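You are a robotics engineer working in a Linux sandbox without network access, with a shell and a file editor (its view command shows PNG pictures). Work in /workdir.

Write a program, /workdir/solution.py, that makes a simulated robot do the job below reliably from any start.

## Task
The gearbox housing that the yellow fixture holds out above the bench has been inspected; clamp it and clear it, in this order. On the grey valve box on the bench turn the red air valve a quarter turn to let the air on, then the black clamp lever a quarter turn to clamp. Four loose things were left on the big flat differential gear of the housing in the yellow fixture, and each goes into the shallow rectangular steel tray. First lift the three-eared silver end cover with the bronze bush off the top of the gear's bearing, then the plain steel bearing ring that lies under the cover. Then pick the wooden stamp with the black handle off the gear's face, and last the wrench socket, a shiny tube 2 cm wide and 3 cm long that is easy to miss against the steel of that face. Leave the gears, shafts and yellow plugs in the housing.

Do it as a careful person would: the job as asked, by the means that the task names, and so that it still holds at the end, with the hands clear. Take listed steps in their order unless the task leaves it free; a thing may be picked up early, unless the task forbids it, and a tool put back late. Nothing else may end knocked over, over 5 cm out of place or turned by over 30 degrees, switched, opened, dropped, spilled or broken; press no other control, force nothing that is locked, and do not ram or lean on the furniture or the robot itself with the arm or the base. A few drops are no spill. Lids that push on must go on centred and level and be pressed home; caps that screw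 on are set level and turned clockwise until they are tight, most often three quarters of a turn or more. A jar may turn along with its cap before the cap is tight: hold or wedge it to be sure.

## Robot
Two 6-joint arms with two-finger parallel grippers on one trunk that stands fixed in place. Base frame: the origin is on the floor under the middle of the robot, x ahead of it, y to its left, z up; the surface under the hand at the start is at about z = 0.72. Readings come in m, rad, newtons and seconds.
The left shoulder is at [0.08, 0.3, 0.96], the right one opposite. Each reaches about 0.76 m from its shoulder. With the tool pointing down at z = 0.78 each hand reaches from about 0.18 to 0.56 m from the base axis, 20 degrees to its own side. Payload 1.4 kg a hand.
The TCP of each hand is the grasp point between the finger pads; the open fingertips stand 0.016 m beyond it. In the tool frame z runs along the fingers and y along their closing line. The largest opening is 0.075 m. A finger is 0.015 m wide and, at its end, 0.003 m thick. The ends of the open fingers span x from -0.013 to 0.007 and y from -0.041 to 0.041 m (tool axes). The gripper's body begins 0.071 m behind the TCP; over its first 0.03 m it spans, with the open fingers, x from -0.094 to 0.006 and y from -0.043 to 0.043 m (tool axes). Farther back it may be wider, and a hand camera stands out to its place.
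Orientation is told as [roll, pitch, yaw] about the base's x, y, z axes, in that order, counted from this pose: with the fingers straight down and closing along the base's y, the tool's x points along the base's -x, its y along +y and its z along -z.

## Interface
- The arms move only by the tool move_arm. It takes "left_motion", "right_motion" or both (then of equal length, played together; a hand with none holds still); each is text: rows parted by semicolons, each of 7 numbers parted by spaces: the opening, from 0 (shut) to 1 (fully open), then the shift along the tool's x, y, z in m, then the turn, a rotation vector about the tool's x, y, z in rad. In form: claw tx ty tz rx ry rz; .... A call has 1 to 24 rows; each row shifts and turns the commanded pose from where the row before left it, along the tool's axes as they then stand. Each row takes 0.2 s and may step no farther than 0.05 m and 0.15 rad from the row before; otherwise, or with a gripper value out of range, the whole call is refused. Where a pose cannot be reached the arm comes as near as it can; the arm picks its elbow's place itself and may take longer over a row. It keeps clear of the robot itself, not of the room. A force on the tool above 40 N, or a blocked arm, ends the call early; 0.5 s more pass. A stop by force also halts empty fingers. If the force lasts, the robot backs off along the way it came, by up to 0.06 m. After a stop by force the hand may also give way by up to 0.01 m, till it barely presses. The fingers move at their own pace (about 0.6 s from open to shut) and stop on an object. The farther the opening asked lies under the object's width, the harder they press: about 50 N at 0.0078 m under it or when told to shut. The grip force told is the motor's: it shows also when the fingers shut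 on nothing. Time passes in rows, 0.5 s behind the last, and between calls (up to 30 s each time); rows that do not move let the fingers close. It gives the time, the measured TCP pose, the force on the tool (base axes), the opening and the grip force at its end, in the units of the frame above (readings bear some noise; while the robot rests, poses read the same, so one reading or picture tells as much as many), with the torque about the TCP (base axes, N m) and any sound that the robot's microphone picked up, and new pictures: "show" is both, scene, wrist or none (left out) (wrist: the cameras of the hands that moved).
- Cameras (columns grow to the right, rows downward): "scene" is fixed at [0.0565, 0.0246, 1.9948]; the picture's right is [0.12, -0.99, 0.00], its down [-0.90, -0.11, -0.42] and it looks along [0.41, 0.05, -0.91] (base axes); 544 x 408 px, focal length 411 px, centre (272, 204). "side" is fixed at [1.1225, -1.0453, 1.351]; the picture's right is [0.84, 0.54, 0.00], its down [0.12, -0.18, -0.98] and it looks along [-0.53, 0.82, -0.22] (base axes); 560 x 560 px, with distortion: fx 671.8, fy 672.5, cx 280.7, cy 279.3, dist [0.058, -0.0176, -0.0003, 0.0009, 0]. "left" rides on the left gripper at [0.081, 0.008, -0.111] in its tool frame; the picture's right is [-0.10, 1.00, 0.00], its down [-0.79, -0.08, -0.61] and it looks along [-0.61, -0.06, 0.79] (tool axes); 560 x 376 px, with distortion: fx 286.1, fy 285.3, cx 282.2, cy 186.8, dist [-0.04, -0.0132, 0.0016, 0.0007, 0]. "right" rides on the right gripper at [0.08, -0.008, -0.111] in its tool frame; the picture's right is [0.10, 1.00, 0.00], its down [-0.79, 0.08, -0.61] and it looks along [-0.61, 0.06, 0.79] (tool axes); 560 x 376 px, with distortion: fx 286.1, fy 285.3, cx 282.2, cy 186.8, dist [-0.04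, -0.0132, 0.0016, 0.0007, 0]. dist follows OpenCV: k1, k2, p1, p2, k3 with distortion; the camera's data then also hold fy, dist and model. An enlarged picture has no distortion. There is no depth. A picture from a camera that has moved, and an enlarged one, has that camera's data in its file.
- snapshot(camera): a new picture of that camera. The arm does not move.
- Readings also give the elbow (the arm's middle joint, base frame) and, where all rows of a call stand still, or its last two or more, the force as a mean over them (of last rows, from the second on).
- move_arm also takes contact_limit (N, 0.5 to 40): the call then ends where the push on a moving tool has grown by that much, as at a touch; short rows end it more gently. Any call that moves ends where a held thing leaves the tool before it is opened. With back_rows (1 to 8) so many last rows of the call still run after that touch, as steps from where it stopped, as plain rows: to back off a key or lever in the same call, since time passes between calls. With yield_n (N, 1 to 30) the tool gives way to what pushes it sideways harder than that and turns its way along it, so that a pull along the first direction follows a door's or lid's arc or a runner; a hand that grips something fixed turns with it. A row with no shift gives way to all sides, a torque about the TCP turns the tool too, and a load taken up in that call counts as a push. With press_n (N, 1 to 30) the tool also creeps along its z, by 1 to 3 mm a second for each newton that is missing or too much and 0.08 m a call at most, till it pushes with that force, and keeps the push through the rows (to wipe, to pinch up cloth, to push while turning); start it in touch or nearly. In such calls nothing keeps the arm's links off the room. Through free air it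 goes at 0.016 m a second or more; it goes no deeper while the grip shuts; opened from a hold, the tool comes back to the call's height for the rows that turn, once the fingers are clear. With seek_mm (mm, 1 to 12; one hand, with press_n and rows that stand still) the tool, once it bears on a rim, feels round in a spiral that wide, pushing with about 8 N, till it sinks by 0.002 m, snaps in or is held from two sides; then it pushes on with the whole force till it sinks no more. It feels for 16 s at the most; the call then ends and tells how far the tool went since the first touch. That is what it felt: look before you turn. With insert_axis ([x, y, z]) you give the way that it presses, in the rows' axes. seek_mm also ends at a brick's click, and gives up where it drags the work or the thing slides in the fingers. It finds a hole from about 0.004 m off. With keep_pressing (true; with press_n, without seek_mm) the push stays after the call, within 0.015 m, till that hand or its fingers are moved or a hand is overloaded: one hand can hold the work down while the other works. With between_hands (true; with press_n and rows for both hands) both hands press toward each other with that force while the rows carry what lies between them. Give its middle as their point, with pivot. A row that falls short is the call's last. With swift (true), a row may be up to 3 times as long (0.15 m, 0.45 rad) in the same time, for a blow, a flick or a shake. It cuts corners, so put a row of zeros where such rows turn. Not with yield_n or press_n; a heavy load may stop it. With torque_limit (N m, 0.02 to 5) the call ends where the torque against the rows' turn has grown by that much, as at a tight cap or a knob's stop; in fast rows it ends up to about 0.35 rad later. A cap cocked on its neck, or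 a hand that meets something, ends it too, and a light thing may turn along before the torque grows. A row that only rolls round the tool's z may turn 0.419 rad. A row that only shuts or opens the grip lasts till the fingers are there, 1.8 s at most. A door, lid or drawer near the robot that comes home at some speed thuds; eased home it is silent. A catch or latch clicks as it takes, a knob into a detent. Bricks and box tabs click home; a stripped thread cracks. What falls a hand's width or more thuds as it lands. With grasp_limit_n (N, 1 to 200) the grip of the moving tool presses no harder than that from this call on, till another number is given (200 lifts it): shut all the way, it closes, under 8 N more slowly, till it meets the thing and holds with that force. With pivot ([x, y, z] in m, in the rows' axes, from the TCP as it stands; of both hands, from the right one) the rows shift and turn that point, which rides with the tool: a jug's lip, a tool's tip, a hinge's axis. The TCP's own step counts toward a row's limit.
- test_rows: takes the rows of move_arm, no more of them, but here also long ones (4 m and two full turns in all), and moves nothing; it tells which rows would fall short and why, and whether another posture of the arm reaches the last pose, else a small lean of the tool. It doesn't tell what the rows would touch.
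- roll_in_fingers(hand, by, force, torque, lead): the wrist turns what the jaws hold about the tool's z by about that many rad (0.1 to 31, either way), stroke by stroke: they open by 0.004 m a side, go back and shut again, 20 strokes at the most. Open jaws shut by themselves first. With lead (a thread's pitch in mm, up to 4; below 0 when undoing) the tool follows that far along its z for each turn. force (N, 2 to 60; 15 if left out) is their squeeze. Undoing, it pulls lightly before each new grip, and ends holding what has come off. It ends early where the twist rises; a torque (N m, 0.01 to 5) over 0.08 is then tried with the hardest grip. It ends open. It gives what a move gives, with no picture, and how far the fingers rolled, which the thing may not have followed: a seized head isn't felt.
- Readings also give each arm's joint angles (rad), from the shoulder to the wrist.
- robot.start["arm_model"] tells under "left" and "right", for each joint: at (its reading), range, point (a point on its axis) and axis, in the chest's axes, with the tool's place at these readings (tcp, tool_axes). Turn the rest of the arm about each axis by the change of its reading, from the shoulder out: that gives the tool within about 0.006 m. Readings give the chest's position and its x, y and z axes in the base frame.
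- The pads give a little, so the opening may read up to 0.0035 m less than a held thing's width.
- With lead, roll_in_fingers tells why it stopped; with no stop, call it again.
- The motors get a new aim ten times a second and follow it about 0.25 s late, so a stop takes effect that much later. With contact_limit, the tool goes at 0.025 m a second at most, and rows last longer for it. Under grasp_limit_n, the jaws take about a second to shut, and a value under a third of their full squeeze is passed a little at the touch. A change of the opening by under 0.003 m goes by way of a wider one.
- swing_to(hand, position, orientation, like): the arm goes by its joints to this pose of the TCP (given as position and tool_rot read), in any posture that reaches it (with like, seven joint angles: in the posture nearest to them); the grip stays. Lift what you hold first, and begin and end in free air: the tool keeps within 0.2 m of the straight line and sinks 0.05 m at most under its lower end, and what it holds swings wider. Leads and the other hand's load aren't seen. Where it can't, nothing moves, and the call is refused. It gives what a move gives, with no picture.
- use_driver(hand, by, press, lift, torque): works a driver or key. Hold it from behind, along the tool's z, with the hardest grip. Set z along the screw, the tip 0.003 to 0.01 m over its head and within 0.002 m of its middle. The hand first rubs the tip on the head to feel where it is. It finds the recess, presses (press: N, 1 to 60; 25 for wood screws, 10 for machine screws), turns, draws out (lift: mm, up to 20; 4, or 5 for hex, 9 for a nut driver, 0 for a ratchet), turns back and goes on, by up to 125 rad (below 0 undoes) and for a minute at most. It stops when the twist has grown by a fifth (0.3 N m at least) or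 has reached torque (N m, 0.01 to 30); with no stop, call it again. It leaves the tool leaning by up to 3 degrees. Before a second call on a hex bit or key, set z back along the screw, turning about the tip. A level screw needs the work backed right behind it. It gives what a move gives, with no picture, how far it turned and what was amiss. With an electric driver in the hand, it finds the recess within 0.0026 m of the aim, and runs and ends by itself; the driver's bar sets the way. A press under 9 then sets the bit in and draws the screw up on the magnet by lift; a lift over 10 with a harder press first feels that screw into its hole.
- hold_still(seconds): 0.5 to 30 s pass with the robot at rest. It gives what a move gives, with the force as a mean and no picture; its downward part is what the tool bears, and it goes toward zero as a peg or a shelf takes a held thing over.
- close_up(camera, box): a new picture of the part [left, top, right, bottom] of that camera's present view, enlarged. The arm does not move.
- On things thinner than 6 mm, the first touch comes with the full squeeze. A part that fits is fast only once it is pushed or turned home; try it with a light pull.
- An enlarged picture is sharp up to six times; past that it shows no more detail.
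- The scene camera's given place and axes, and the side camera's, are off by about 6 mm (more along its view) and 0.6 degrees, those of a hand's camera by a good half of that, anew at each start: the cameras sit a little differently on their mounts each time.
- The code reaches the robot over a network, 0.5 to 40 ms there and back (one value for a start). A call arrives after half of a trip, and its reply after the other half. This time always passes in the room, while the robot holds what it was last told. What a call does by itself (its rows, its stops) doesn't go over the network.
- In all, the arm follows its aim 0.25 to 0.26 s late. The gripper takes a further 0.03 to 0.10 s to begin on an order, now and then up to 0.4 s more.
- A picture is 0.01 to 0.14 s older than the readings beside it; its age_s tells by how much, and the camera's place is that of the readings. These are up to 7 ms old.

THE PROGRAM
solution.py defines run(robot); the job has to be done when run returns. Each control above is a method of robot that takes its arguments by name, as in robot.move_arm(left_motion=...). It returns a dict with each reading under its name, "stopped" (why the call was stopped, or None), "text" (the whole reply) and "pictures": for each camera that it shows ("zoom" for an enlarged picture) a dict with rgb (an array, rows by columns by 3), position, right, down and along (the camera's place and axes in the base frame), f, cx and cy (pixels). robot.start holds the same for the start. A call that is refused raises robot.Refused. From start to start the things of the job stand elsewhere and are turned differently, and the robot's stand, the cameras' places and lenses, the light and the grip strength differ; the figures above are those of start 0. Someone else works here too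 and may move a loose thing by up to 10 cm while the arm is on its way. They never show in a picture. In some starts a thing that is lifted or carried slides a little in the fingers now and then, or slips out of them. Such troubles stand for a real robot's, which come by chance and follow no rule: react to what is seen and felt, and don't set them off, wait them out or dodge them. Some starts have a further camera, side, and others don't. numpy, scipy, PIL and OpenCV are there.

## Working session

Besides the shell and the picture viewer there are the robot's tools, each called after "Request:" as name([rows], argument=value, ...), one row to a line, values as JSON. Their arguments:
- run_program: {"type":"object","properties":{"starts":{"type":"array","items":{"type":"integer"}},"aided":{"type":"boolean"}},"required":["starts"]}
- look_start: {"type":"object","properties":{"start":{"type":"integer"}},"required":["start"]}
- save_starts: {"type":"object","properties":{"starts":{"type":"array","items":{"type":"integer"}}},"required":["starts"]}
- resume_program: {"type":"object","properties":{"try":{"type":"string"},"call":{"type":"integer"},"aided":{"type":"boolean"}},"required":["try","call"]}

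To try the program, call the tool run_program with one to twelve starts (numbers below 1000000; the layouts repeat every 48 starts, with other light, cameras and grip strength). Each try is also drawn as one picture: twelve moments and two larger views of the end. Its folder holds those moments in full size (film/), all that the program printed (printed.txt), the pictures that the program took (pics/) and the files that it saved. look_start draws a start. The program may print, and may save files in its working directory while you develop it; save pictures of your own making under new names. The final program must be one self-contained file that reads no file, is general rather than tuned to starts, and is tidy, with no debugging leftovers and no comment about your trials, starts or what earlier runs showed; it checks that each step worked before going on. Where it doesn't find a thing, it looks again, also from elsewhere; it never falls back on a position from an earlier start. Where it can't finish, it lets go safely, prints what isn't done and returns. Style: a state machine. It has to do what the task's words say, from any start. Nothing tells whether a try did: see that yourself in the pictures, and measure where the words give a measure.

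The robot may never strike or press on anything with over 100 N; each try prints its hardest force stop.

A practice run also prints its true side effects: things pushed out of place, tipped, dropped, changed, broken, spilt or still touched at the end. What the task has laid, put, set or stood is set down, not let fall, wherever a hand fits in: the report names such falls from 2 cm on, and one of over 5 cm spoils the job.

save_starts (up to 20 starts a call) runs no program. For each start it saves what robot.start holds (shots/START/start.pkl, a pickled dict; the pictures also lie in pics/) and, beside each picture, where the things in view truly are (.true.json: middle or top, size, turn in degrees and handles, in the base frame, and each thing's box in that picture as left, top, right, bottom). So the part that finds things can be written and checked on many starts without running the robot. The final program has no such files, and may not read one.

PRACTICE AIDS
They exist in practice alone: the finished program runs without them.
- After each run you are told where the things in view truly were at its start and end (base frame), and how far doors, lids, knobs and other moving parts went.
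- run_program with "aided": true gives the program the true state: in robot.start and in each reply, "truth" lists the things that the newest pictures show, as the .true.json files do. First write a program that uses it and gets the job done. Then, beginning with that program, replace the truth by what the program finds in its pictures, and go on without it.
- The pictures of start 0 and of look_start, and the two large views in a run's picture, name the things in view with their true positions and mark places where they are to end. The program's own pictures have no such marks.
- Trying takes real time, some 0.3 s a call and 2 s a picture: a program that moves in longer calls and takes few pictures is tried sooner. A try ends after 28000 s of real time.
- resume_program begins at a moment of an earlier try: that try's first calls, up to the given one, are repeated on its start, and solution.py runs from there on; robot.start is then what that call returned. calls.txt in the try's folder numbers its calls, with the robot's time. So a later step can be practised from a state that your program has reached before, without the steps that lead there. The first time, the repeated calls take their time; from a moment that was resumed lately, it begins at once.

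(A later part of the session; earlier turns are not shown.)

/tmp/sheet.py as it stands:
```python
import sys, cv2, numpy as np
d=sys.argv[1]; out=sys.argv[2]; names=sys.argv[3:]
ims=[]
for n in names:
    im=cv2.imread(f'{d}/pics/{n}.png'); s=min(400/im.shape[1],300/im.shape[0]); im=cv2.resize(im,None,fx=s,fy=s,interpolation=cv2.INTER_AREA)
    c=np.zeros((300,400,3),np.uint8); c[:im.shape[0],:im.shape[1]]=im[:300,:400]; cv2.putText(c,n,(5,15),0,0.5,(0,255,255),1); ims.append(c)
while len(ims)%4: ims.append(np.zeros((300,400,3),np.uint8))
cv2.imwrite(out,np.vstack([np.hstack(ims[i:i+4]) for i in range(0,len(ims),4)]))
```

View /workdir/runs/071_start2035/film.png

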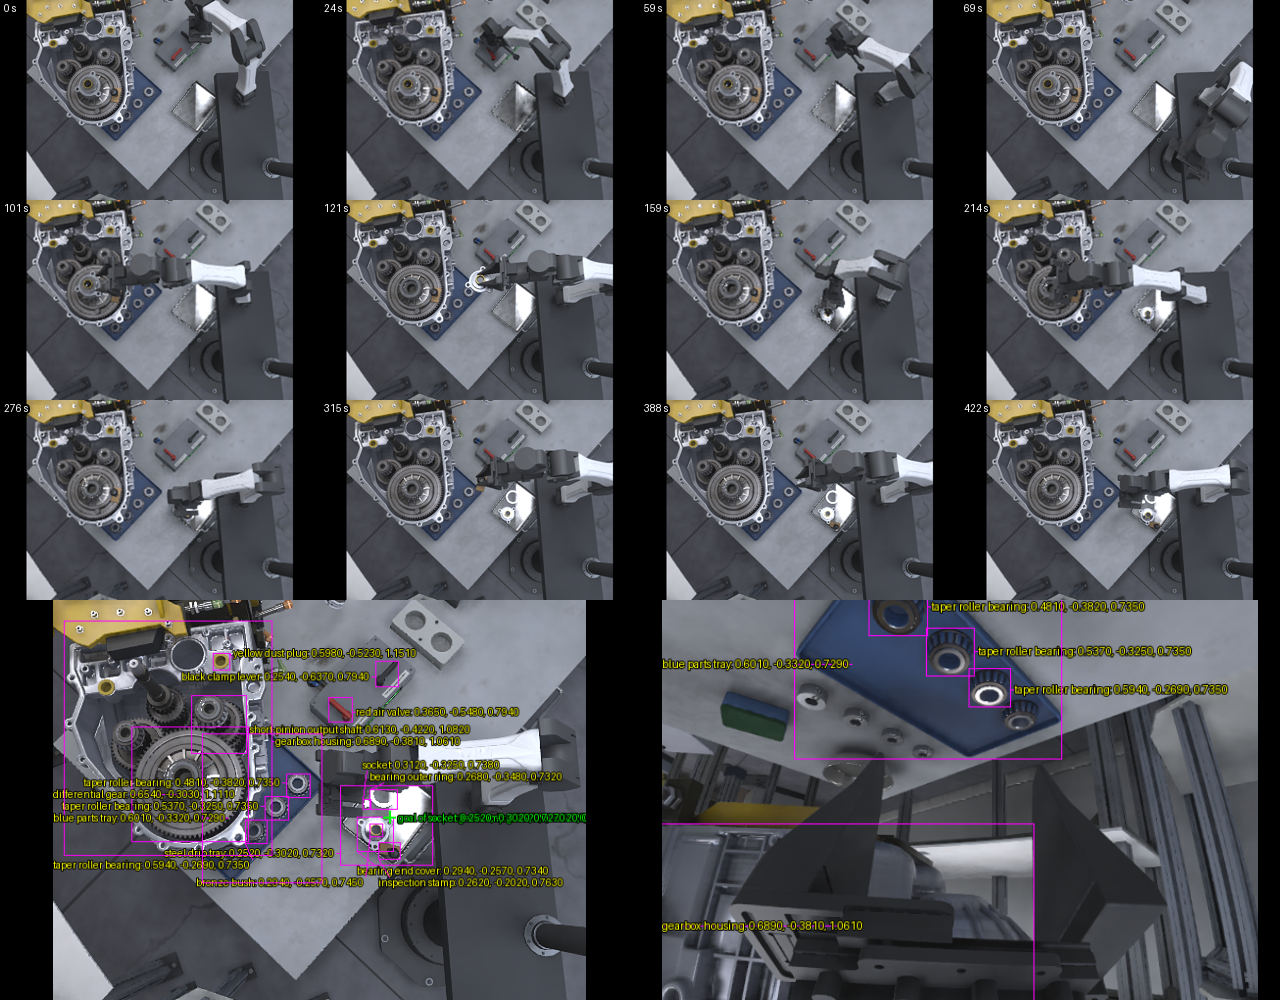

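```bash
cd /workdir; ls runs/071_start2035/pics | grep png | tr '\n' ' '; echo; wc -l src/*; grep -n "TRAY" src/*.py | head -60
```

```text
000_left.png 000_right.png 000_scene.png 000_side.png 001_zoom.png 002_zoom.png 003_zoom.png 007_right.png 037_right.png 060_right.png 063_scene.png 065_scene.png 067_scene.png 071_right.png 074_scene.png 075_zoom.png 077_right.png 081_right.png 086_right.png 090_right.png 107_scene.png 108_zoom.png 110_scene.png 111_zoom.png 113_scene.png 114_zoom.png 121_right.png 124_right.png 136_right.png 139_scene.png 140_zoom.png 142_right.png 145_right.png 150_right.png 153_right.png 163_scene.png 164_zoom.png 166_scene.png 167_zoom.png 169_scene.png 170_zoom.png 176_right.png 181_right.png 192_right.png 194_scene.png 195_zoom.png 197_right.png 200_right.png 205_right.png 208_right.png 217_scene.png 218_zoom.png 222_right.png 234_right.png 237_scene.png 238_zoom.png 240_right.png 243_right.png 247_right.png 251_right.png 260_scene.png 261_zoom.png 265_right.png 277_right.png 
  214 src/10_geometry.py
   67 src/20_shapes.py
  243 src/30_vision.py
  306 src/40_arm.py
  226 src/50_cell.py
  267 src/60_ways.py
  447 src/70_job.py
 1770 total
src/20_shapes.py:40:TRAY = [Solid((0, 25), 12, (73, 93), filled=False, seen='t'), mark(2, 6, (73, 93))]
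src/20_shapes.py:61:TRAY_WALLS = [Solid((0, 25), 1, half, at, seen='') for side in (1, -1)
src/20_shapes.py:64:BLUE_TRAY = ([Solid((-441, -423), 1, (3, 170), (-114, -59), seen='')]
src/50_cell.py:79:        return (np.abs(self.tray.local(thing.hull())) < np.r_[TRAY[0].half + TRAY[0].radius + 0.002, 0.1]).all()
src/50_cell.py:157:        old = self.tray or Thing(TRAY, [0.42, 0, BENCH_Z])
src/50_cell.py:163:        self.tray = Thing(TRAY, tray.at, old.yaw + wrap(2 * (tray.yaw - old.yaw)) / 2)
src/50_cell.py:197:        return recognise(view, part, spot, reach, [self.box, self.fixed(GEAR + BLUE_TRAY), *taken])
src/60_ways.py:209:            near = [cell.fixed(BLUE_TRAY), Thing(TRAY_WALLS, cell.tray.at, cell.tray.yaw), cell.box, *cell.levers,
src/60_ways.py:248:        bounds = [Thing(TRAY_WALLS, tray.at, tray.yaw), *(thing.plinth(12) for thing in laid)]
src/70_job.py:337:                self.set_down(self.ways.plan_place(self.grip, Thing(TRAY, np.r_[way[-1].at[:2], BENCH_Z]))[0])
```

```bash
cd /workdir; python3 /tmp/sheet.py runs/071_start2035 /tmp/s.png 192_right 195_zoom 208_right 218_zoom 222_right 234_right 238_zoom 277_right; cat src/70_job.py
```

```text
# ---------------------------------------------------------------- the job

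class Lever(NamedTuple):
    name: str
    sense: int   # 1 if it is turned anticlockwise, -1 if clockwise
    stop: float  # where it points when turned, in degrees from the valve box's x axis


LEVERS = [Lever('red air valve', 1, 0), Lever('black clamp lever', -1, -90)]
MOST_TRIES = 8


class Job:
    """A state machine: each state does one step, checks it, and returns the next state."""

    def __init__(self, robot):
        self.robot = robot
        self.hands = [Hand(robot, 'left'), Hand(robot, 'right')]
        self.cell = Cell(robot, self.hands)
        self.hand = self.ways = self.grip = None
        self.turned = 0
        self.tries = 0  # of the present state, for the present lever or part

    def run(self):
        state, visits = self.survey, collections.Counter()
        while state:
            step = state.__name__, self.turned, self.cell.next_part()
            visits[step] = self.tries = visits[step] + 1
            try:
                state = state() if self.tries <= MOST_TRIES else self.give_up()
            except (Trouble, self.robot.Refused) as trouble:
                print('Setback: %s.' % trouble)
                state = self.recover
        left = [*LEVERS[self.turned:], *(part for part in self.cell.parts if part.place != 'tray')]
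        print('Not done: the %s.' % ', the '.join(step.name for step in left) if left else 'All done.')

    # ---- states: finding the work

    def survey(self):
        cell = self.cell
        for name, find in (('valve box', cell.find_box), ('gear', cell.find_gear), ('tray', cell.find_tray)):
            if not any(map(find, cell.views())):
                raise Trouble('the %s is not in sight' % name)
        self.hand, picker = (min(self.hands, key=lambda hand: np.linalg.norm(hand.chain.shoulder - at))
                             for at in (cell.box.world(BLACK_PIVOT / 2), cell.gear.at))
        self.ways = Ways(cell, picker)
        return self.view_levers

    def look_again(self):
        """Swing the hands aside, outward and inward by turns, for new views."""
        for hand in self.hands:
            heading = hand.outward * (35 if self.tries % 2 else -25)
            hand.travel(Pose(hand.chain.shoulder + level(heading) * 0.23 - UP * 0.05, attitude(heading, 85)))
        self.cell.overview()
        return self.survey

    def resume(self):
        """Go on with what is left."""
        part = self.cell.next_part()
        if self.turned < len(LEVERS):
            return self.view_levers
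        if part is None:
            return self.withdraw
        if self.hand.laden:
            return self.carry
        return self.view_gear if part.place == 'gear' else self.search

    # ---- states: the levers

    def view_levers(self):
        """See how far the lever that is next has been turned."""
        hand, cell, (name, _, stop) = self.hand, self.cell, LEVERS[self.turned]
        hand.site, hand.claw = 'levers', 0.0
        middle = cell.box.world(BLACK_PIVOT / 2)
        heading = hand.heading_to(middle) + 8 * (self.tries // 3) * (-1) ** self.tries
        hand.travel(hand.steepest(middle - level(heading) * 0.08 + UP * 0.115, heading, range(62, 41, -4)), lead=0.0)
        view = hand.register([cell.box])
        home = Thing(cell.levers[self.turned].shape, cell.levers[self.turned].at, cell.box.yaw + stop)
        (handle,), fit = seek(view, [home], 0.0, 95)
        if fit.tint < 0.3:
            raise Trouble('the %s is not in sight' % name)
        cell.levers[self.turned] = handle
        if abs(wrap(handle.yaw - home.yaw)) < 1 + self.tries:
            self.turned += 1
        return self.turn_lever if self.turned < len(LEVERS) else self.leave_levers

    def turn_lever(self):
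        """Push the next lever round to its stop with the shut fingers."""
        hand, handle, (_, sense, stop) = self.hand, self.cell.levers[self.turned], LEVERS[self.turned]
        home = Thing(handle.shape, handle.at, self.cell.box.yaw + stop)
        heading = hand.heading_to(handle.at)
        axes = hand.steepest(handle.at + level(heading) * 0.05 + UP * 0.05, heading, range(66, 45, -4)).axes
        angles = handle.yaw + sense * np.arange(-60, sense * wrap(home.yaw - handle.yaw) + 10, 2)
        arc = np.array([handle.at + level(angle) * 0.046 + UP * 0.009 - axes[:, 2] * 0.013 for angle in angles])
        first = max(np.argmax(hand.clearance(arc, axes, 0.0, [handle]) < 0.010) - 1, 0)
        last = first + np.argmax(hand.clearance(arc[first:], axes, 0.0, [home]) < 0.0) + 3
        hand.stroke([Pose(at, axes) for at in arc[first:last + 1]])
        return self.view_levers

    def leave_levers(self):
        """Hand over to the arm that is nearer to the gear."""
        hand, self.hand = self.hand, self.ways.hand
        hand.site, hand.claw = None, 1.0
        if hand is not self.hand:
            heading = hand.outward * 50
            hand.travel(Pose(hand.chain.shoulder + level(heading) * 0.3 + UP * 0.02, attitude(heading, 80)))
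        return self.view_bench

    # ---- states: taking a part off the gear

    def view_bench(self):
        """Note how the bench looks, so that a part that falls on it will stand out."""
        for _ in self.overviews():
            self.cell.keep_backdrop()
        return self.meet_tray

    def meet_tray(self):
        """Learn the hand's error at the tray while nothing in the fingers blocks its view."""
        self.view_tray(*self.ways.downward())
        return self.resume

    def view_gear(self):
        """Rise before the housing and find the parts that are still on the gear."""
        hand, cell, part = self.hand, self.cell, self.cell.next_part()
        hand.site, hand.claw = 'gear', part.opening / FULL_OPENING
        hand.travel(*self.ways.upward())
        cell.overview()
        above = cell.close_up(cell.gear.at, 0.13)
        bare = (cell.cover, cell.stamp) if part is cell.cover else cell.parts
        seen = [other for other in bare if other.place == 'gear' and cell.find_on_gear(other, above)]
        view = self.register_gear()
        if part not in seen and not cell.find_on_gear(part, view):
            return self.search
        hand.travel(self.ways.over_gear(part, self.tries))
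        self.register_gear()
        return self.choose_grip

    def choose_grip(self):
        self.grip = self.ways.plan_grip(self.cell.next_part())
        return self.draw_nearer if self.grip.pull else self.approach

    def draw_nearer(self):
        """Slide the cover a little towards the robot, so that the hand can take it with its camera off the housing."""
        hand, grip = self.hand, self.grip
        hand.claw = grip.opening / FULL_OPENING
        hand.travel(hand.pose().moved(0.04), entry(grip.pose))
        for back in (0.06, 0.035):
            hand.follow([grip.pose.backed(back)], back / 4)
            self.register_gear()
        self.reach_in()
        hand.creep(grip.pose.moved(grip.pull + 0.003), lead=0.0)
        hand.open_to(grip.opening)
        hand.creep(grip.pose.backed(0.05))
        hand.travel(entry(grip.pose))
        grip.part.thing = grip.part.stood = grip.part.thing.shifted(-level(grip.pose.heading()) * grip.pull)
        return self.view_gear

    def approach(self):
        """Come near in stages, with the camera above the housing's rim, and look at each."""
        hand, cell, part = self.hand, self.cell, self.grip.part
        hand.claw = self.grip.opening / FULL_OPENING
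        hand.travel(hovering(self.grip.pose, 0.08))
        for back in (0.055, 0.034):
            pose = self.grip.pose.moved(back, back * SLOPE)
            hand.follow([pose.moved(up=max(FACE_Z + 0.004 - pose.point(hand.mount.at)[2], 0))], back / 4)
            _, fit = seek(self.register_gear(), [part.thing], 0.002, 0, [cell.gear, *cell.things_on('gear', part)], 500)
            if part is not cell.socket and fit.edges < 0.17:
                part.thing = None if self.grip.slide else part.thing
                raise Trouble('the %s is not where it was' % part.name)
            headings = [pose.heading() + swing for swing in (-2, 0, 2)]
            self.grip = best(self.ways.grips(part, headings, self.grip.slide)) or self.grip
        return self.close_in

    def close_in(self):
        """Slide the open fingers round the part, a little high, lower them, and shut them."""
        hand, part, goal = self.hand, self.grip.part, self.grip.pose
        ahead, high = level(goal.heading()), goal.tipped(1.3)
        hand.creep(high.moved(0.018, 0.005))
        hand.aim(high.moved(0.018, 0.005).at)
        for _ in range(3):
            if (high.at - hand.pose().at) @ ahead > 0.003:
                hand.creep(high)
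        hand.aim(goal.at)
        miss, beyond = hand.pose().at - goal.at, (goal.point(FINGERTIP) - part.thing.at) @ ahead
        self.shut(beyond + miss @ ahead > part.past and np.linalg.norm(np.cross(miss, ahead)) < 0.007)
        return self.slide_aside if self.grip.slide else self.lift

    def slide_aside(self):
        """Take the stamp round the gear's face in short steps, for as long as the hand keeps to its way."""
        hand, stamp, centre, start = self.hand, self.cell.stamp, self.cell.gear.at, self.hand.pose()
        for angle in np.linspace(0, self.grip.slide, abs(self.grip.slide) // 8 + 1)[1:]:
            goal = start.swung(centre, angle)
            hand.creep(goal)
            if np.linalg.norm(hand.pose().at - goal.at) > 0.008:
                break
        hand.aim(goal.at)
        hand.open_to(self.grip.opening)
        hand.creep(hand.pose().moved(0.05, 0.03))
        stamp.thing = stamp.thing.swung(centre, angle)
        return self.view_gear

    def lift(self):
        """The joints give way under the load, so it takes some goes until the part is free.

        To pass over the stamp, a cover or ring goes higher if it has sunk off its seat or the arm is yet to sag."""
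        hand, part, start = self.hand, self.grip.part, self.hand.pose()
        hand.laden, part.place = True, 'astray'
        for _ in range(4):
            if hand.pose().at[2] < start.at[2] + 0.013:
                hand.creep(start.moved(0.007, 0.022), lead=0.045)
        if hand.site == 'gear':
            sunk = max(FACE_Z + SEAT - part.thing.footprint()[0][2], 0)
            extra = sunk + max(part.sag - hand.sag(), 0) if part in (self.cell.cover, self.cell.ring) else 0.0
            way = [start.moved(back, up + extra) for back, up in ((0.007, 0.022), (0.04, 0.047), (0.11, 0.07))]
            hand.travel(*way, self.ways.before_gear(COLUMN[-1]), lead=0.04)
        else:
            hand.travel(entry(start))
        self.check_hold()
        return self.carry if hand.site == 'gear' else self.lay_down

    # ---- states: into the tray

    def carry(self):
        """Find the tray anew."""
        self.hand.anchor()
        if not any(map(self.cell.find_tray, self.overviews())):
            raise Trouble('the tray is not in sight')
        return self.lay_down

    def lay_down(self):
        """Go straight over the part's place if the tray will be in view from there, and else by way of a wider view."""
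        hand, tray, way = self.hand, self.cell.tray, self.ways.downward()
        hand.site = 'tray'
        place, laid = self.ways.plan_place(self.grip, tray)
        above = place.moved(up=0.08)
        if self.tries > 2:
            self.grip.part.missed.append(place.heading())
        if self.tries > 1 or hand.share_in_view(above, tray.hull()) < 0.3:
            self.view_tray(*way)
            way = []
        hand.travel(*way, above)
        self.check_hold()
        if hand.share_in_view(hand.pose(), tray.hull()) > 0.2:
            self.register_tray()
        try:
            self.set_down(place)
        except Trouble:
            self.grip.part.missed.append(place.heading())
            raise
        self.grip.part.thing = laid
        return self.check_laid

    def check_laid(self):
        """Look into the tray with the fingers open and, in case they hide the part, with them shut."""
        cell, part = self.cell, self.grip.part
        for claw in (1.0, 0.0):
            self.hand.claw = claw
            (thing,), fit = seek(self.view_tray(), [part.thing], 0.013, 30, cell.things_on('tray'), 6000)
            if fit.edges > 0.36 and cell.in_tray(thing):
                part.thing, part.place = thing, 'tray'
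                break
        return self.resume

    def withdraw(self):
        self.hand.site, self.hand.claw = None, 1.0
        self.hand.travel(*self.ways.downward())

    # ---- states: after a setback

    def recover(self):
        if self.hand is None:
            return self.look_again
        self.back_out()
        return self.resume

    def search(self):
        """Look for a part that is not where it was; failing that, have another look at the gear."""
        cell, part = self.cell, self.cell.next_part()
        found = len(part.searches) < 5 and cell.find_fallen(part, self.likely_spots(part))
        part.searches.append(found)
        if found:
            return self.view_astray if part.place == 'astray' else self.resume
        if part.searches.count(False) > 1:
            return self.give_up
        part.place, part.thing = 'gear', part.stood
        return self.view_gear

    def view_astray(self):
        """Look at a fallen part from near, and decide how to pinch it unless it has landed in the tray."""
        hand, part = self.hand, self.cell.next_part()
        hand.claw, high = 1.0, part.thing.at[2] > HIGH_UP
        if high:
            hand.site = 'gear'
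            hand.travel(*self.ways.upward())
            self.register_gear()
        else:
            self.view_tray(*self.ways.downward())
        try:
            if high:
                hand.travel(self.ways.over_gear(part, self.tries))
            else:
                hand.travel(*self.ways.downward(), self.ways.over_bench(part.thing))
                spot = np.r_[part.thing.footprint()[0][:2], BENCH_Z]
                part.thing = self.cell.recognise(hand.look(), part, spot, 0.025)[0] or part.thing
            self.track(part, *((0.01, 8, 0.015, 0.25) if high else (0.02, 8, 0.006, 0.33)))
            if self.cell.in_tray(part.thing):
                part.place = 'tray'
                return self.resume
            self.grip = self.ways.plan_pinch(part)
        except Trouble:
            part.ruled_out.append(part.thing)
            raise
        return self.pinch

    def pinch(self):
        """Come at a fallen part along the fingers, mending the aim from the hand's pictures, and shut them."""
        hand, part, goal = self.hand, self.grip.part, self.grip.pose
        hand.claw = self.grip.opening / FULL_OPENING
        hand.travel(entry(goal))
        for back in (0.07, 0.04):
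            hand.follow([goal.backed(back)], back / 4)
            goal = Pose(goal.at + self.track(part, back / 6, 0, back / 15, 0.25), goal.axes)
        self.grip = self.grip._replace(pose=goal)
        self.reach_in()
        return self.lift

    def give_up(self):
        """Back out, and set what the hand holds down on the bench before the housing."""
        with contextlib.suppress(Trouble, self.robot.Refused):
            if self.hand:
                self.back_out()
            if self.hand and self.hand.laden:
                way = self.ways.downward()
                self.hand.travel(*way)
                self.set_down(self.ways.plan_place(self.grip, Thing(TRAY, np.r_[way[-1].at[:2], BENCH_Z]))[0])

    # ---- what the states share

    def overviews(self):
        """New overviews, with the raised arm swung farther out of the way for each."""
        for pose in self.ways.lookouts():
            way = [*self.ways.upward()[:-1], pose]
            if np.linalg.norm(pose.at - self.hand.pose().at) > 0.06:
                self.hand.travel(*way)
            yield self.cell.overview()

    def likely_spots(self, part):
        """Where a part may have got to, each with a reach. A lying socket is too like the gear to be told on it."""
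        cell = self.cell
        for view in self.overviews():
            cell.find_tray(view)
            yield from ((spot, 0.03) for spot in islice(cell.changes(part), 4))
        if part.thing and part.thing.at[2] < HIGH_UP:
            yield np.r_[part.thing.footprint()[0][:2], BENCH_Z], 0.04
        if part is not cell.socket:
            yield cell.gear.at, 0.09

    def register_gear(self):
        cell = self.cell
        small = cell.things_on('gear', cell.cover, cell.ring, cell.stamp)
        return self.hand.register([cell.gear, *cell.things_on('gear', cell.socket)], small)

    def register_tray(self):
        view = self.hand.register([self.cell.tray, self.cell.box, *self.cell.levers])
        if seek(view, [self.cell.tray], 0.002, samples=500)[1].edges < 0.17:
            del self.hand.beliefs['tray']
            raise Trouble('the tray is not where it was')
        return view

    def view_tray(self, *way):
        self.hand.site = 'tray'
        self.hand.travel(*way, self.ways.over_bench(self.cell.tray))
        return self.register_tray()

    def track(self, part, reach, swing, rise, least):
        """Find a fallen part again in the hand's picture. Gives how far it is from where it was thought to be."""
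        before, others = part.thing.at, [self.cell.gear, *self.cell.things_on('gear')]
        (part.thing,), fit = seek(self.hand.look(), [part.thing], reach, swing, others, 20000, rise=rise)
        if fit.edges < least:
            raise Trouble('the %s is not where it was' % part.name)
        return part.thing.at - before

    def holding(self):
        """Whether the jaws are as wide as the grip should have them, or hold anything at all in the air."""
        width, (least, most) = self.hand.width(), self.grip.widths
        aloft = np.linalg.norm(self.hand.pose().at - self.grip.pose.at) > 0.02
        return least < width < most or aloft and width > EMPTY

    def check_hold(self):
        if not self.holding():
            raise Trouble('the %s has left the fingers' % self.grip.part.name)

    def reach_in(self):
        """Go the last of the way to the grip along the fingers, and shut them."""
        hand, goal = self.hand, self.grip.pose
        for pose in (goal.backed(0.025), goal.backed(0.01), goal):
            hand.creep(pose)
            hand.aim(pose.at)
            if np.linalg.norm(hand.pose().at - pose.at) > 0.012:
                break
        self.shut(np.linalg.norm(hand.pose().at - goal.at) < 0.009)

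    def shut(self, arrived):
        """At first only far enough to feel the part, so that one that gives way is not flung off."""
        for width in (self.grip.widths[0] - 0.001, 0.0):
            if arrived:
                self.hand.open_to(width)
            if not (arrived and self.holding()):
                self.grip.part.missed.append(self.grip.pose.heading())
                raise Trouble('the fingers did not get the %s' % self.grip.part.name)

    def set_down(self, place):
        """Lower the held part until its edge is down, let it swing flat in a light grip, and let go."""
        hand, grip = self.hand, self.grip
        tilt = angles_of(place.axes)[1] - angles_of(grip.pose.axes)[1]
        edge = grip.part.thing.footprint()[1] * abs(math.sin(math.radians(tilt)))
        for height in (0.06, edge + 0.028, edge):
            hand.creep(place.moved(up=height))
        with contextlib.suppress(Trouble):
            hand.creep(place.moved(up=-0.006), lead=0.0, grasp_limit_n=6)
        hand.laden = False
        hand.open_to(grip.opening)
        off, clear = way_from(place)
        hand.creep(off, lead=0.0)
        hand.travel(clear)

    def back_out(self):
        """Let go of anything but a lifted part, and draw the hand into free air."""
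        hand = self.hand
        if hand.laden:
            hand.open_to(0.0)
            hand.laden = self.holding()
        if not hand.laden and self.grip and EMPTY < hand.width() < self.grip.opening - 0.003:
            hand.open_to(self.grip.opening)
        pose = hand.pose()
        if pose.at[2] > HIGH_UP and np.linalg.norm((pose.at - self.cell.gear.at)[:2]) < 0.15:
            hand.creep(pose.moved(0.02, 0.012), pose.moved(0.08, 0.045), lead=0.0)
        elif pose.at[2] < BENCH_Z + 0.13:
            hand.creep(pose.backed(0.03).moved(up=0.05), lead=0.0)
        elif not self.ways.off_housing(pose):
            hand.creep(pose.moved(0.04), lead=0.0)


def run(robot):
    Job(robot).run()
```

View /tmp/s.png

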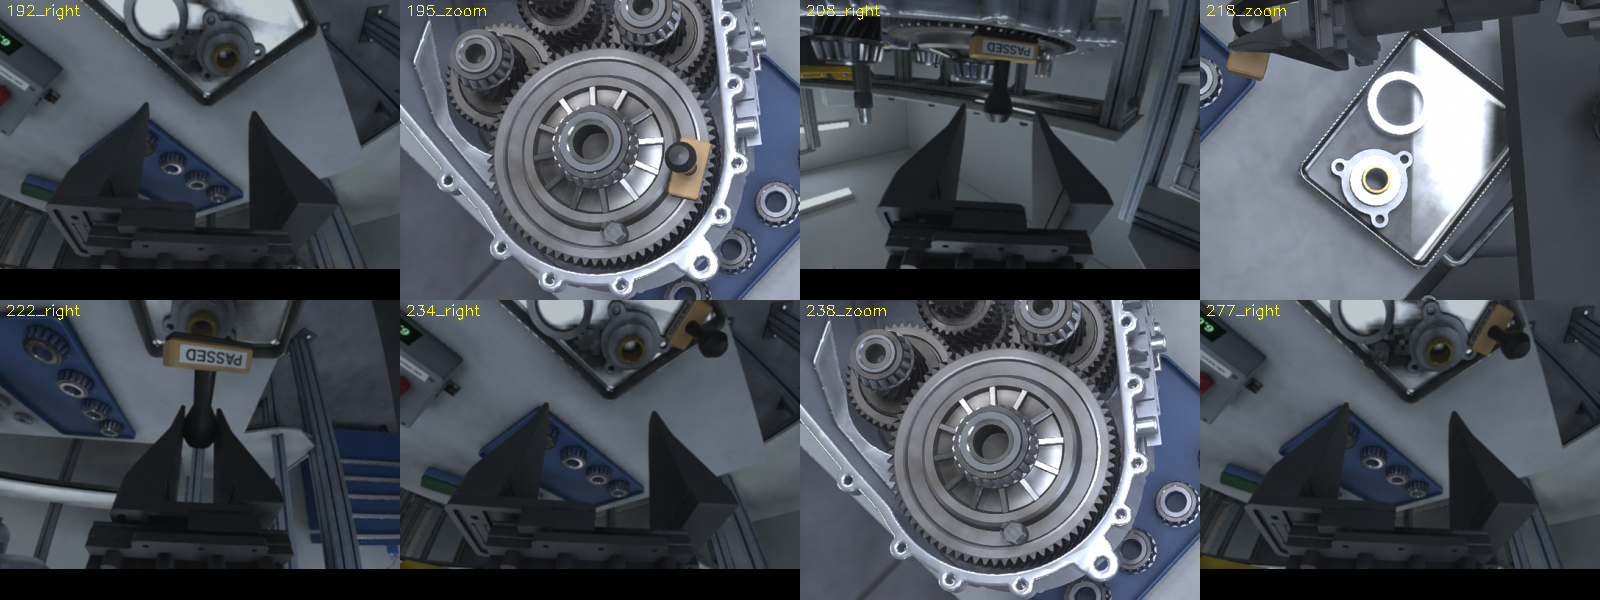

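```bash
cd /workdir; ls runs/071_start2035/film; python3 - <<'E'
import cv2, numpy as np
d='runs/071_start2035/pics/'
a=cv2.imread(d+'261_zoom.png'); print(a.shape)
b=cv2.imread(d+'277_right.png')[0:180,240:560]
b=np.clip(b*2.2,0,255).astype(np.uint8)
a=cv2.resize(a,None,fx=1.8,fy=1.8,interpolation=cv2.INTER_CUBIC)
b=cv2.resize(b,(a.shape[1],int(180*a.shape[1]/320)),interpolation=cv2.INTER_CUBIC)
cv2.imwrite('/tmp/s.png',np.vstack([a,b]))
E
sed -n 225,267p src/60_ways.py; sed -n 1,67p src/20_shapes.py; sed -n 60,100p src/50_cell.py
```

```text
00_0s.png
01_24s.png
02_59s.png
03_69s.png
04_101s.png
05_121s.png
06_159s.png
07_214s.png
08_276s.png
09_315s.png
10_388s.png
11_422s.png
(408, 544, 3)
    def spots_for(self, part, tray, bounds):
        """The best spots for a part in a tray, and their merits: towards its corner, with room left for the rest."""
        spots = np.array([(x, y, 4) for x in range(-60, 61, 6) for y in range(-80, 81, 8)]) / 1000
        bias, spots = 0.06 * spots[:, :2] @ (self.corners * part.corner), tray.world(spots)
        room = np.min([thing.distance(spots + UP * 0.005) for thing in bounds], axis=0)
        room[TRUNK.distance(spots + UP * 0.12) < 0.065] = -1
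        apart, size = np.linalg.norm(spots[:, None] - spots, axis=2), part.thing.footprint()[1]
        free, least = np.minimum(room, apart - size), np.minimum(room - size, 0.008)
        for other in (thing.footprint()[1] for thing in self.cell.things_on('gear')):
            then = np.argmax(np.minimum(free - other, 0.008) + 0.06 * apart, axis=1)
            least = np.minimum(least, free[np.arange(len(spots)), then] - other)
            free = np.minimum(free, apart[then] - other)
        merits = np.minimum(room - size, 0.01) + 2 * least + bias
        top = np.argsort(-merits)[:40]
        return spots[top], merits[top]

    def plan_place(self, grip, tray):
        """A pose that sets a held part down in a tray, and the part as it will then lie."""
        hand, cell, part = self.hand, self.cell, grip.part
        foot, (held, steep, roll) = part.thing.footprint()[0], angles_of(grip.pose.axes)
        tips = grip.pose.point(FINGERTIP) - foot - level(held) * part.runs_on * (part.thing is part.stood)
        tips[2] = max(tips[2] - 0.001, 0.002)
        laid = cell.things_on('tray')
        bounds = [Thing(TRAY_WALLS, tray.at, tray.yaw), *(thing.plinth(12) for thing in laid)]
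        (spots, merits), plans = self.spots_for(part, tray, bounds), []
        steady = 20 if part is cell.socket else 36  # the tilt from which it still settles on its foot
        for swing, dip in product(range(-90, 91, 15), range(28, 89, 4)):
            heading = hand.heading_to(tray.at) + swing
            axes = attitude(heading, dip, roll)
            places = spots + spin(heading - held) @ tips - axes @ FINGERTIP
            gaps = hand.clearance(places, axes, grip.opening, [*bounds, *laid, cell.box, *cell.levers])
            for first, up in product((Pose(places[0], axes), hand.as_read(Pose(places[0], axes))), (0.0, 0.08)):
                raised = places - places[0] + first.at + UP * up
                gaps = np.minimum(gaps, hand.clearance(raised, first.axes, grip.opening, [TRUNK]) - 0.004)
            most = min(places[0, 2] + (axes @ hand.mount.at)[2] - 0.018 - BENCH_Z, 0.008)
            tilt = abs(dip - steep)
            cost = max(2e-4 * tilt, 2e-3 * (tilt - steady)) + 5e-5 * abs(swing) + 3 * shunned(part, heading)
            scores = merits + np.minimum(gaps, most) - cost
            plans += [(score, Pose(at, axes), heading, spot) for score, at, spot in zip(scores, places, spots)]
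        for _, pose, heading, spot in sorted(plans, key=lambda plan: -plan[0])[:2000]:
            if self.feasible(*way_from(pose), pose.moved(up=0.08), pose):
                return pose, part.thing.swung(foot, heading - held).shifted(spot - foot)
        raise Trouble('the tray is out of reach')


# ---------------------------------------------------------------- shapes, in millimetres

def mark(z, radius=0.0, half=(0, 0), at=(0, 0), **more):
    """An outline that shows in pictures and takes no room."""
    return Solid(z, radius, half, at, seen='t', filled=False, **more)


BENCH_Z = 0.72
FACE_Z = 1.161
HIGH_UP = 1.1  # what is higher than this is on the housing
BOX_HEIGHT = 0.055
SEAT = 0.040

GEAR = [Solid((-30, 0), 92, seen='t'), mark(0, 82), Solid((-1, 9), (65, 62), seen='t'), mark(9, 55),
        Solid((17, 20), 35.5, seen='fs'), Solid((20, 36), (35.5, 31), seen='ts'), Solid((9, 40), 27, seen='s')]
BOLTS = [(78, 106), (4, 115), (-46, 105), (-93, 68), (-113, -32), (-92, -74), (-41, -122), (3, -158)]
HOUSING = ([Solid((-200, -2), 111, seen=''), Solid((-20, -2), 15, (12, 0), (-117, 9), seen='', turn=-4),
            mark(-2, 104, arc=(90, 215)), mark(-2, 7, at=(-130, 9)), mark(-2, 15, at=(-129, 9), arc=(85, 265)),
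            Solid((-200, -2), 1, (110, 45), (10, -120), seen='', turn=-42),
            Solid((-30, 30), 31, at=(55, -114), seen=''), Solid((30, 100), 10, at=(55, -114), seen=''),
            Solid((-30, 26), 31, at=(131, 12), seen='')]
           + [mark(-2, 4.5, at=bolt) for bolt in BOLTS]
           + [mark(-2, 9.5, at=bolt, arc=bearing(bolt) + np.array([-80, 80])) for bolt in BOLTS]
           + [Solid((-30, -2), 3, at=bolt, seen='') for bolt in BOLTS])
BULGES = ([solid for solid in HOUSING if solid.filled]
          + [Solid((-200, -2), radius, at=at, seen='')
             for radius, at in (*zip((11, 11, 10, 11, 16, 13, 16, 16), BOLTS), (113, (0, 0)), (42, (-73, 33)),
                                (15, (-130, 9)), (15, (-117, 8)))])
RING = [Solid((0, 16), 34.3, bore=(31, 25.7))]
EARS = {angle: 40 * level(angle)[:2] for angle in (0, 120, 240)}
COVER = ([Solid((0, 8.5), 35, bore=15), Solid((8.5, 19), 27, bore=15), Solid((19, 31), 14.7, bore=11.7, tint='tan')]
         + [Solid((0, 8.5), 9, at=at, seen='ft', arc=(angle - 110, angle + 110)) for angle, at in EARS.items()]
         + [mark(z, 4.8, at=at) for at in EARS.values() for z in (0, 8.5)])
STAMP = [Solid((0, 3.5), 0, (24, 12), seen='f'), Solid((3.5, 18), 1, (24, 12), tint='tan'),
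         Solid((18, 41), (7, 6.2), seen='s'), Solid((41, 54), (6.2, 12.3), seen='s'),
         Solid((54, 60), (12.3, 13), seen='s'), Solid((60, 68), (13, 8.3), seen='ts')]
SOCKET = [Solid((0, 28), 9.5)]
TRAY = [Solid((0, 25), 12, (73, 93), filled=False, seen='t'), mark(2, 6, (73, 93))]
VALVE_BOX = [Solid((-55, 0), 3, (66, 121), (25, -90)), mark(0, 0, (7.5, 40), (-31.5, -20)),
             mark(0, 0, (7.5, 45), (-31.5, -150)), Solid((-41, -11), 0, (0, 75), (-45.5, -90), filled=False)]


def lever(tint):
    return [Solid((0, 22), 10.5, seen='fs', tint=tint), Solid((14, 32), 2, (33.5, 3.5), (26, 0), tint=tint)]


FINGER_EDGES = [[(4.4, 41.2, 16.3), (4.4, 45, -8.7), (4.4, 61, -46.7)], [(4.4, 37.3, 13.3), (4.4, 42, -54.5)],
                [(1.4, 38.5, 17.3), (-1.6, 38, 16.5), (-7.6, 38, 14.3), (-19.6, 38.5, 2.3), (-32.8, 39, -12.7),
                 (-48, 40.4, -29)], [(4.4, 45, -61.2), (4.4, 60, -60.9)]]
OPEN_FINGERS = [Wire(np.array(edge) * [1, side, 1]) for edge in FINGER_EDGES for side in (1, -1)]
FINGER_SECTIONS = [(15, -8, 3.5), (8, -14, 4.5), (0, -21, 6), (-9, -29, 7.5), (-20, -39, 12), (-32, -50, 17),
                   (-46, -62, 23.5), (-60, -70, 23.5)]  # place along the finger, upper edge, thickness
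GRIPPER_BODY = np.array(list(product((0.006, -0.094), (-0.045, 0.045), (-0.068, -0.1))))
FULL_OPENING = 0.075
EMPTY = 0.0015  # the most that the jaws read when they are shut on nothing
FINGERTIP = np.array([0.0065, 0.0, 0.016])  # its lower corner
PAD = np.array([-0.002, 0.0, 0.006])
BLACK_PIVOT = np.array([0.0, -0.125, 0.0])
TRAY_WALLS = [Solid((0, 25), 1, half, at, seen='') for side in (1, -1)
              for half, at in (((2, 104), (82 * side, 0)), ((84, 2), (0, 102 * side)))]
BENCH = [Solid((-470, -441), 0, (215, 450), (-170, -275), seen='')]  # its front part, from the gear's face
BLUE_TRAY = ([Solid((-441, -423), 1, (3, 170), (-114, -59), seen='')]
             + [Solid((-441, -415), 27, at=(-67, y), seen='') for y in (61, -19, -99, -179)])
TRUNK = Thing([Solid((820, 905), 10, (125, 420), (50, 0), seen='')]
              + [Solid((905, 1010), 60, at=(70, 300 * side), seen='') for side in (1, -1)], np.zeros(3))
                           [Pinch(0, 14, 19), Pinch(0, 14, 28, (0, 0, 1))])
        self.parts = [self.cover, self.ring, self.stamp, self.socket]
        self.gear = self.box = self.tray = self.levers = None
        self.scene = View(robot.start['pictures']['scene'])
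        self.backdrop = np.full(self.scene.rgb.shape, np.nan)

    def next_part(self):
        return next((part for part in self.parts if part.place in ('gear', 'astray')), None)

    def things_on(self, place, *but):
        return [part.thing for part in self.parts if part.thing and part.place == place and part not in but]

    def accounted_for(self, part):
        return self.things_on('tray') + part.ruled_out

    def fixed(self, shape):
        return Thing(shape, self.gear.at, self.gear.yaw)

    def in_tray(self, thing):
        return (np.abs(self.tray.local(thing.hull())) < np.r_[TRAY[0].half + TRAY[0].radius + 0.002, 0.1]).all()

    # ---- pictures

    def snapshot(self, camera):
        return View(self.robot.snapshot(camera=camera)['pictures'][camera])

    def overview(self):
        self.scene = self.snapshot('scene')
        return self.scene

    def views(self):
        """The overview, and then what each other camera shows."""
        yield self.scene
        yield from (self.snapshot(camera) for camera in self.robot.start['pictures'] if camera != 'scene')

    def close_up(self, point, radius):
        scene = self.scene
        half = radius * scene.f / np.linalg.norm(point - scene.eye) * scene.size / scene.size[1]
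        corner = np.clip(scene.pixels(point) - half, 0, scene.size - 2 * half)
        box = [int(value) for value in (*corner, *(corner + 2 * half))]
        return View(self.robot.close_up(camera='scene', box=box)['pictures']['zoom'])
```

View /tmp/s.png

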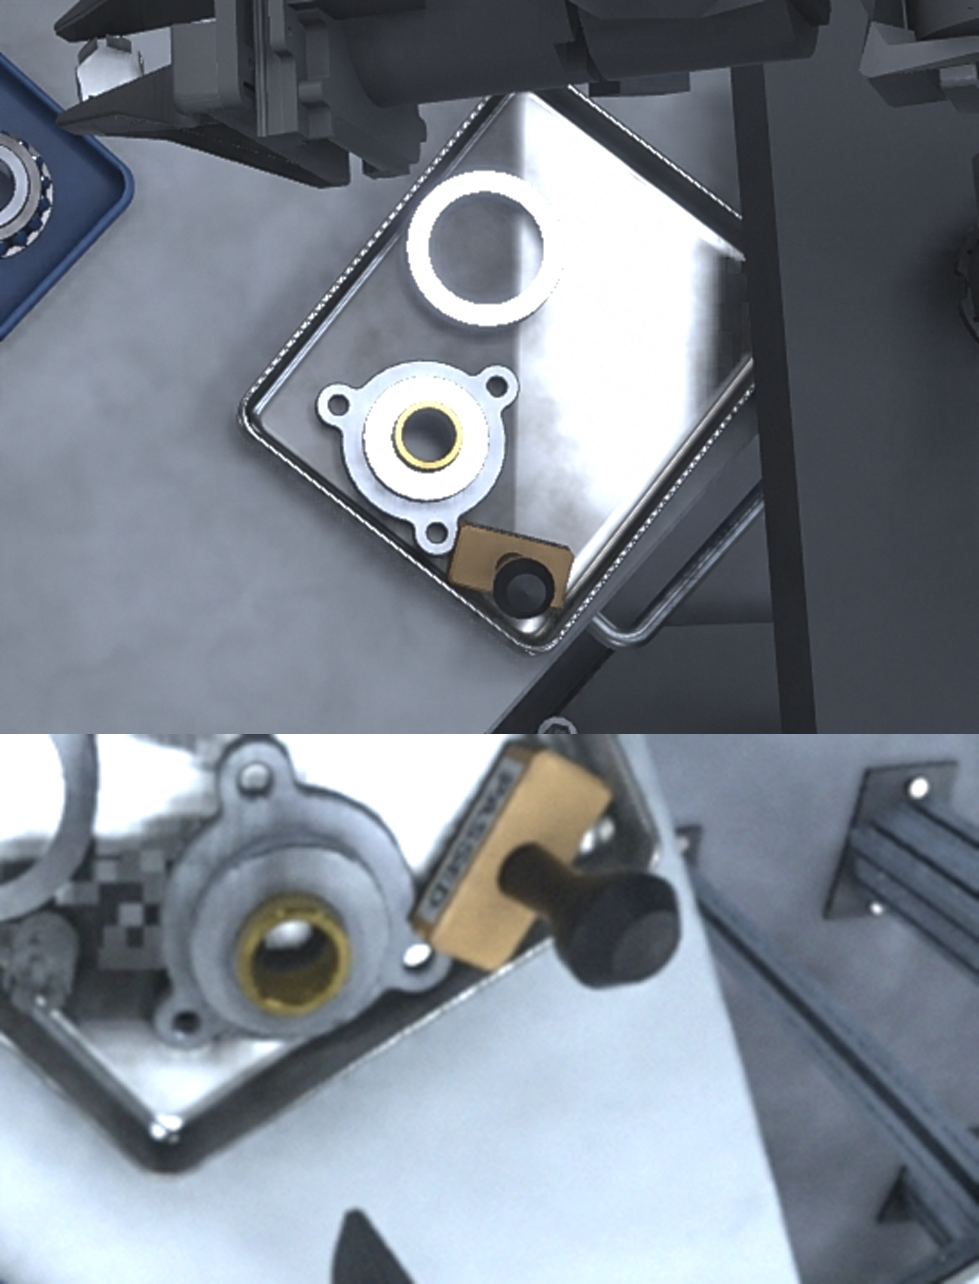

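```bash
cd /workdir; ls runs/071_start2027/pics | grep png | tr '\n' ' '; echo; sed -n 100,226p src/50_cell.py
```

```text
000_left.png 000_right.png 000_scene.png 000_side.png 001_zoom.png 002_zoom.png 003_zoom.png 007_right.png 033_right.png 051_right.png 071_right.png 075_scene.png 077_scene.png 079_scene.png 084_left.png 087_scene.png 088_zoom.png 090_left.png 094_left.png 099_left.png 102_left.png 114_scene.png 115_zoom.png 117_scene.png 118_zoom.png 120_scene.png 121_zoom.png 124_scene.png 125_zoom.png 130_left.png 142_left.png 144_scene.png 145_zoom.png 147_left.png 150_left.png 155_left.png 158_left.png 173_scene.png 174_zoom.png 176_scene.png 177_zoom.png 179_scene.png 180_zoom.png 183_scene.png 184_zoom.png 186_scene.png 187_zoom.png 189_scene.png 190_zoom.png 193_scene.png 194_zoom.png 196_scene.png 197_zoom.png 199_scene.png 200_zoom.png 203_scene.png 204_zoom.png 206_scene.png 207_zoom.png 209_scene.png 210_zoom.png 213_scene.png 214_zoom.png 216_scene.png 217_zoom.png 222_left.png 232_left.png 235_scene.png 236_zoom.png 238_left.png 241_left.png 246_left.png 249_left.png 261_scene.png 262_zoom.png 266_left.png 278_left.png 280_scene.png 281_zoom.png 283_left.png 286_left.png 290_left.png 294_left.png 306_scene.png 307_zoom.png 311_left.png 323_left.png 326_left.png 328_scene.png 329_zoom.png 330_zoom.png 332_scene.png 333_zoom.png 334_zoom.png 336_scene.png 337_zoom.png 338_zoom.png 
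        return View(self.robot.close_up(camera='scene', box=box)['pictures']['zoom'])

    def bare_detail(self):
        """The detail of the overview, with no numbers where the arms are."""
        arms = self.scene.covered(ball for hand in self.hands for ball in hand.bulk())
        return np.where(arms[..., None], np.nan, self.scene.detail())

    def keep_backdrop(self):
        """Note how the work place looks, wherever the arms do not hide it."""
        now = self.bare_detail()
        self.backdrop = np.where(np.isnan(now), self.backdrop, now)

    def changes(self, part):
        """Spots on the bench where something of a part's size has come into the overview, the plainest first."""
        scene, now = self.scene, self.bare_detail()
        fresh = np.abs(now - self.backdrop)
        change = np.minimum(fresh, np.abs(now)) - 0.5 * cv2.dilate(np.nan_to_num(abs(self.backdrop)), np.ones((3, 3)))
        change = np.clip(np.nan_to_num(change.max(2)) - 3 * np.nanmedian(fresh), 0, 0.06)
        known = [(at + UP * 0.01, size + 0.01) for at, size in map(Thing.footprint, self.accounted_for(part))]
        change[scene.covered(known + [(point, 0.009) for point in Sketch(scene, [self.tray]).pairs[:, 0]])] = 0
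        size = Thing(part.shape, UP).footprint()[1] * scene.f / np.linalg.norm(self.tray.at - scene.eye)
        change = cv2.GaussianBlur(change, (0, 0), 0.75 * size + 1)
        rows, columns = np.nonzero((change > 0.005) & (change == cv2.dilate(change, np.ones((9, 9)))))
        for pixel in np.c_[columns, rows][np.argsort(-change[rows, columns])]:
            low, high = (scene.on_plane(pixel, z) - UP * 0.01 for z in (BENCH_Z + 0.01, FACE_Z))
            if self.fixed(BENCH).distance(low) < 0.01 < min(self.box.distance(low), self.fixed(BULGES).distance(high)):
                yield low

    # ---- finding things: each tells whether it did

    def find_box(self, view):
        found = []
        for pixel in patches(view.tint_map('red') > 0.5)[:8]:
            box = Thing(VALVE_BOX, view.on_plane(pixel, BENCH_Z + BOX_HEIGHT + 0.025) - UP * 0.025)
            things = [box, Thing(lever('red'), box.at, -90), Thing(lever('black'), box.world(BLACK_PIVOT))]
            found.append(seek(view, things, 0.035, 100, samples=5000))
        if not found:
            return False
        things, _ = likeliest(found)
        view = self.close_up(things[0].world([0.02, -0.09, 0]), 0.16)
        (self.box, *self.levers), fit = seek(view, things, 0.02, 8, samples=10000)
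        return fit.edges > 0.38

    def find_gear(self, view):
        at = np.array([0.6, 0.0, FACE_Z])
        things = [Thing(GEAR, at), Thing(RING, at + UP * SEAT), Thing(COVER[:3], at + UP * (SEAT + 0.016))]
        things, _ = seek(view, things, (0.3, 0.6), samples=40000)
        view = self.close_up(things[0].at, 0.17)
        (gear, ring, cover), _ = seek(view, things, 0.02, samples=4000)
        (housing,), fit = seek(view, [Thing(HOUSING, gear.at, self.box.yaw)], 0.002, 10, [gear], 1000)
        self.gear = Thing(GEAR + HOUSING, gear.at, housing.yaw)
        self.ring.thing = self.ring.stood = ring
        self.cover.thing = self.cover.stood = Thing(COVER, cover.at)
        return fit.edges > 0.35

    def find_tray(self, view):
        """Anywhere on the bench at first, and later near where it was; what lies in it has gone along."""
        old = self.tray or Thing(TRAY, [0.42, 0, BENCH_Z])
        reach, samples = (0.12, 20000) if self.tray else ((0.3, 0.6), 100000)
        (tray,), _ = seek(view, [old], reach, 90, samples=samples)
        (tray,), fit = seek(self.close_up(tray.at, 0.16), [tray], 0.015, 5, [TRUNK], 4000)
        if fit.edges < 0.48:
            return False
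        self.tray = Thing(TRAY, tray.at, old.yaw + wrap(2 * (tray.yaw - old.yaw)) / 2)
        for part in self.parts:
            if part.place == 'tray':
                part.thing = part.thing.swung(old.at, self.tray.yaw - old.yaw).shifted(tray.at - old.at)
        return True

    def find_on_gear(self, part, view):
        """Standing on the gear: where it was last, or else anywhere on the face."""
        others = self.things_on('gear', part, self.socket)
        if part is self.socket:
            at, clearness = odd_spot(view, self.gear, others)
            if clearness > 1.2:
                part.thing = part.stood = Thing(SOCKET, at)
            return clearness > 1.2

        def on_face(points):
            return np.abs(np.linalg.norm(points - self.gear.at, axis=1) - 0.078) < 0.016

        def stands_near(guess):
            (thing,), fit = likeliest(seek(view, [guess.swung(guess.at, turn)], 0.008, swing, [self.gear, *others])
                                      for turn in ((0, 30, 60, 90) if part is self.cover else (0,)))
            found = fit.edges > (0.49 if part is self.stamp and fit.tint < 0.25 else 0.38)
            if found:
                part.thing = part.stood = thing
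            return found

        swing = 0 if part is self.ring else 15
        if part.thing and stands_near(part.thing):
            return True
        return part is self.stamp and stands_near(
            seek(view, [Thing(STAMP, self.gear.at)], 0.094, 90, samples=200000, allowed=on_face)[0][0])

    def recognise(self, view, part, spot, reach):
        taken = [thing.plinth(30) for thing in self.accounted_for(part)]
        return recognise(view, part, spot, reach, [self.box, self.fixed(GEAR + BLUE_TRAY), *taken])

    def leaning_ring(self, view):
        """How the ring would lean on its bearing after sliding off it, and how well that fits the view."""
        slant = Thing(RING, self.gear.at + [0.023, 0, 0.033], rot([0, math.radians(41), 0]))
        others = [self.gear, *self.things_on('gear', self.ring)]
        (thing,), fit = likeliest(seek(view, [slant.swung(self.gear.at, angle)], 0.005, 8, others, 500, tilt=4)
                                  for angle in range(0, 360, 20))
        return thing, fit.edges

    def find_fallen(self, part, spots):
        """Any way up, round the likeliest of some spots. Each has a reach, and a wide one holds more look-alikes.

        A doubtful likeness does not count while the part may still stand on the gear. Unless the part has just been
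        laid in the tray, it calls for a nearer look."""
        found, most = None, SURE if part.thing is part.stood and not part.searches else 0.37
        for spot, reach in spots:
            view = self.close_up(spot, reach + 0.06)
            fits = [self.recognise(view, part, spot, reach)]
            if part is self.ring and spot[2] > HIGH_UP:
                fits.append(self.leaning_ring(view))
            thing, score = max(fits, key=lambda pair: pair[1])
            if score - 0.8 * reach > most:
                found, most = thing, score - 0.8 * reach
            if most > 0.55:
                break
        if found:
            sure = most > SURE or not part.searches and part.thing and self.in_tray(part.thing)
            part.thing, part.place = found, 'tray' if sure and self.in_tray(found) else 'astray'
        return found is not None
```

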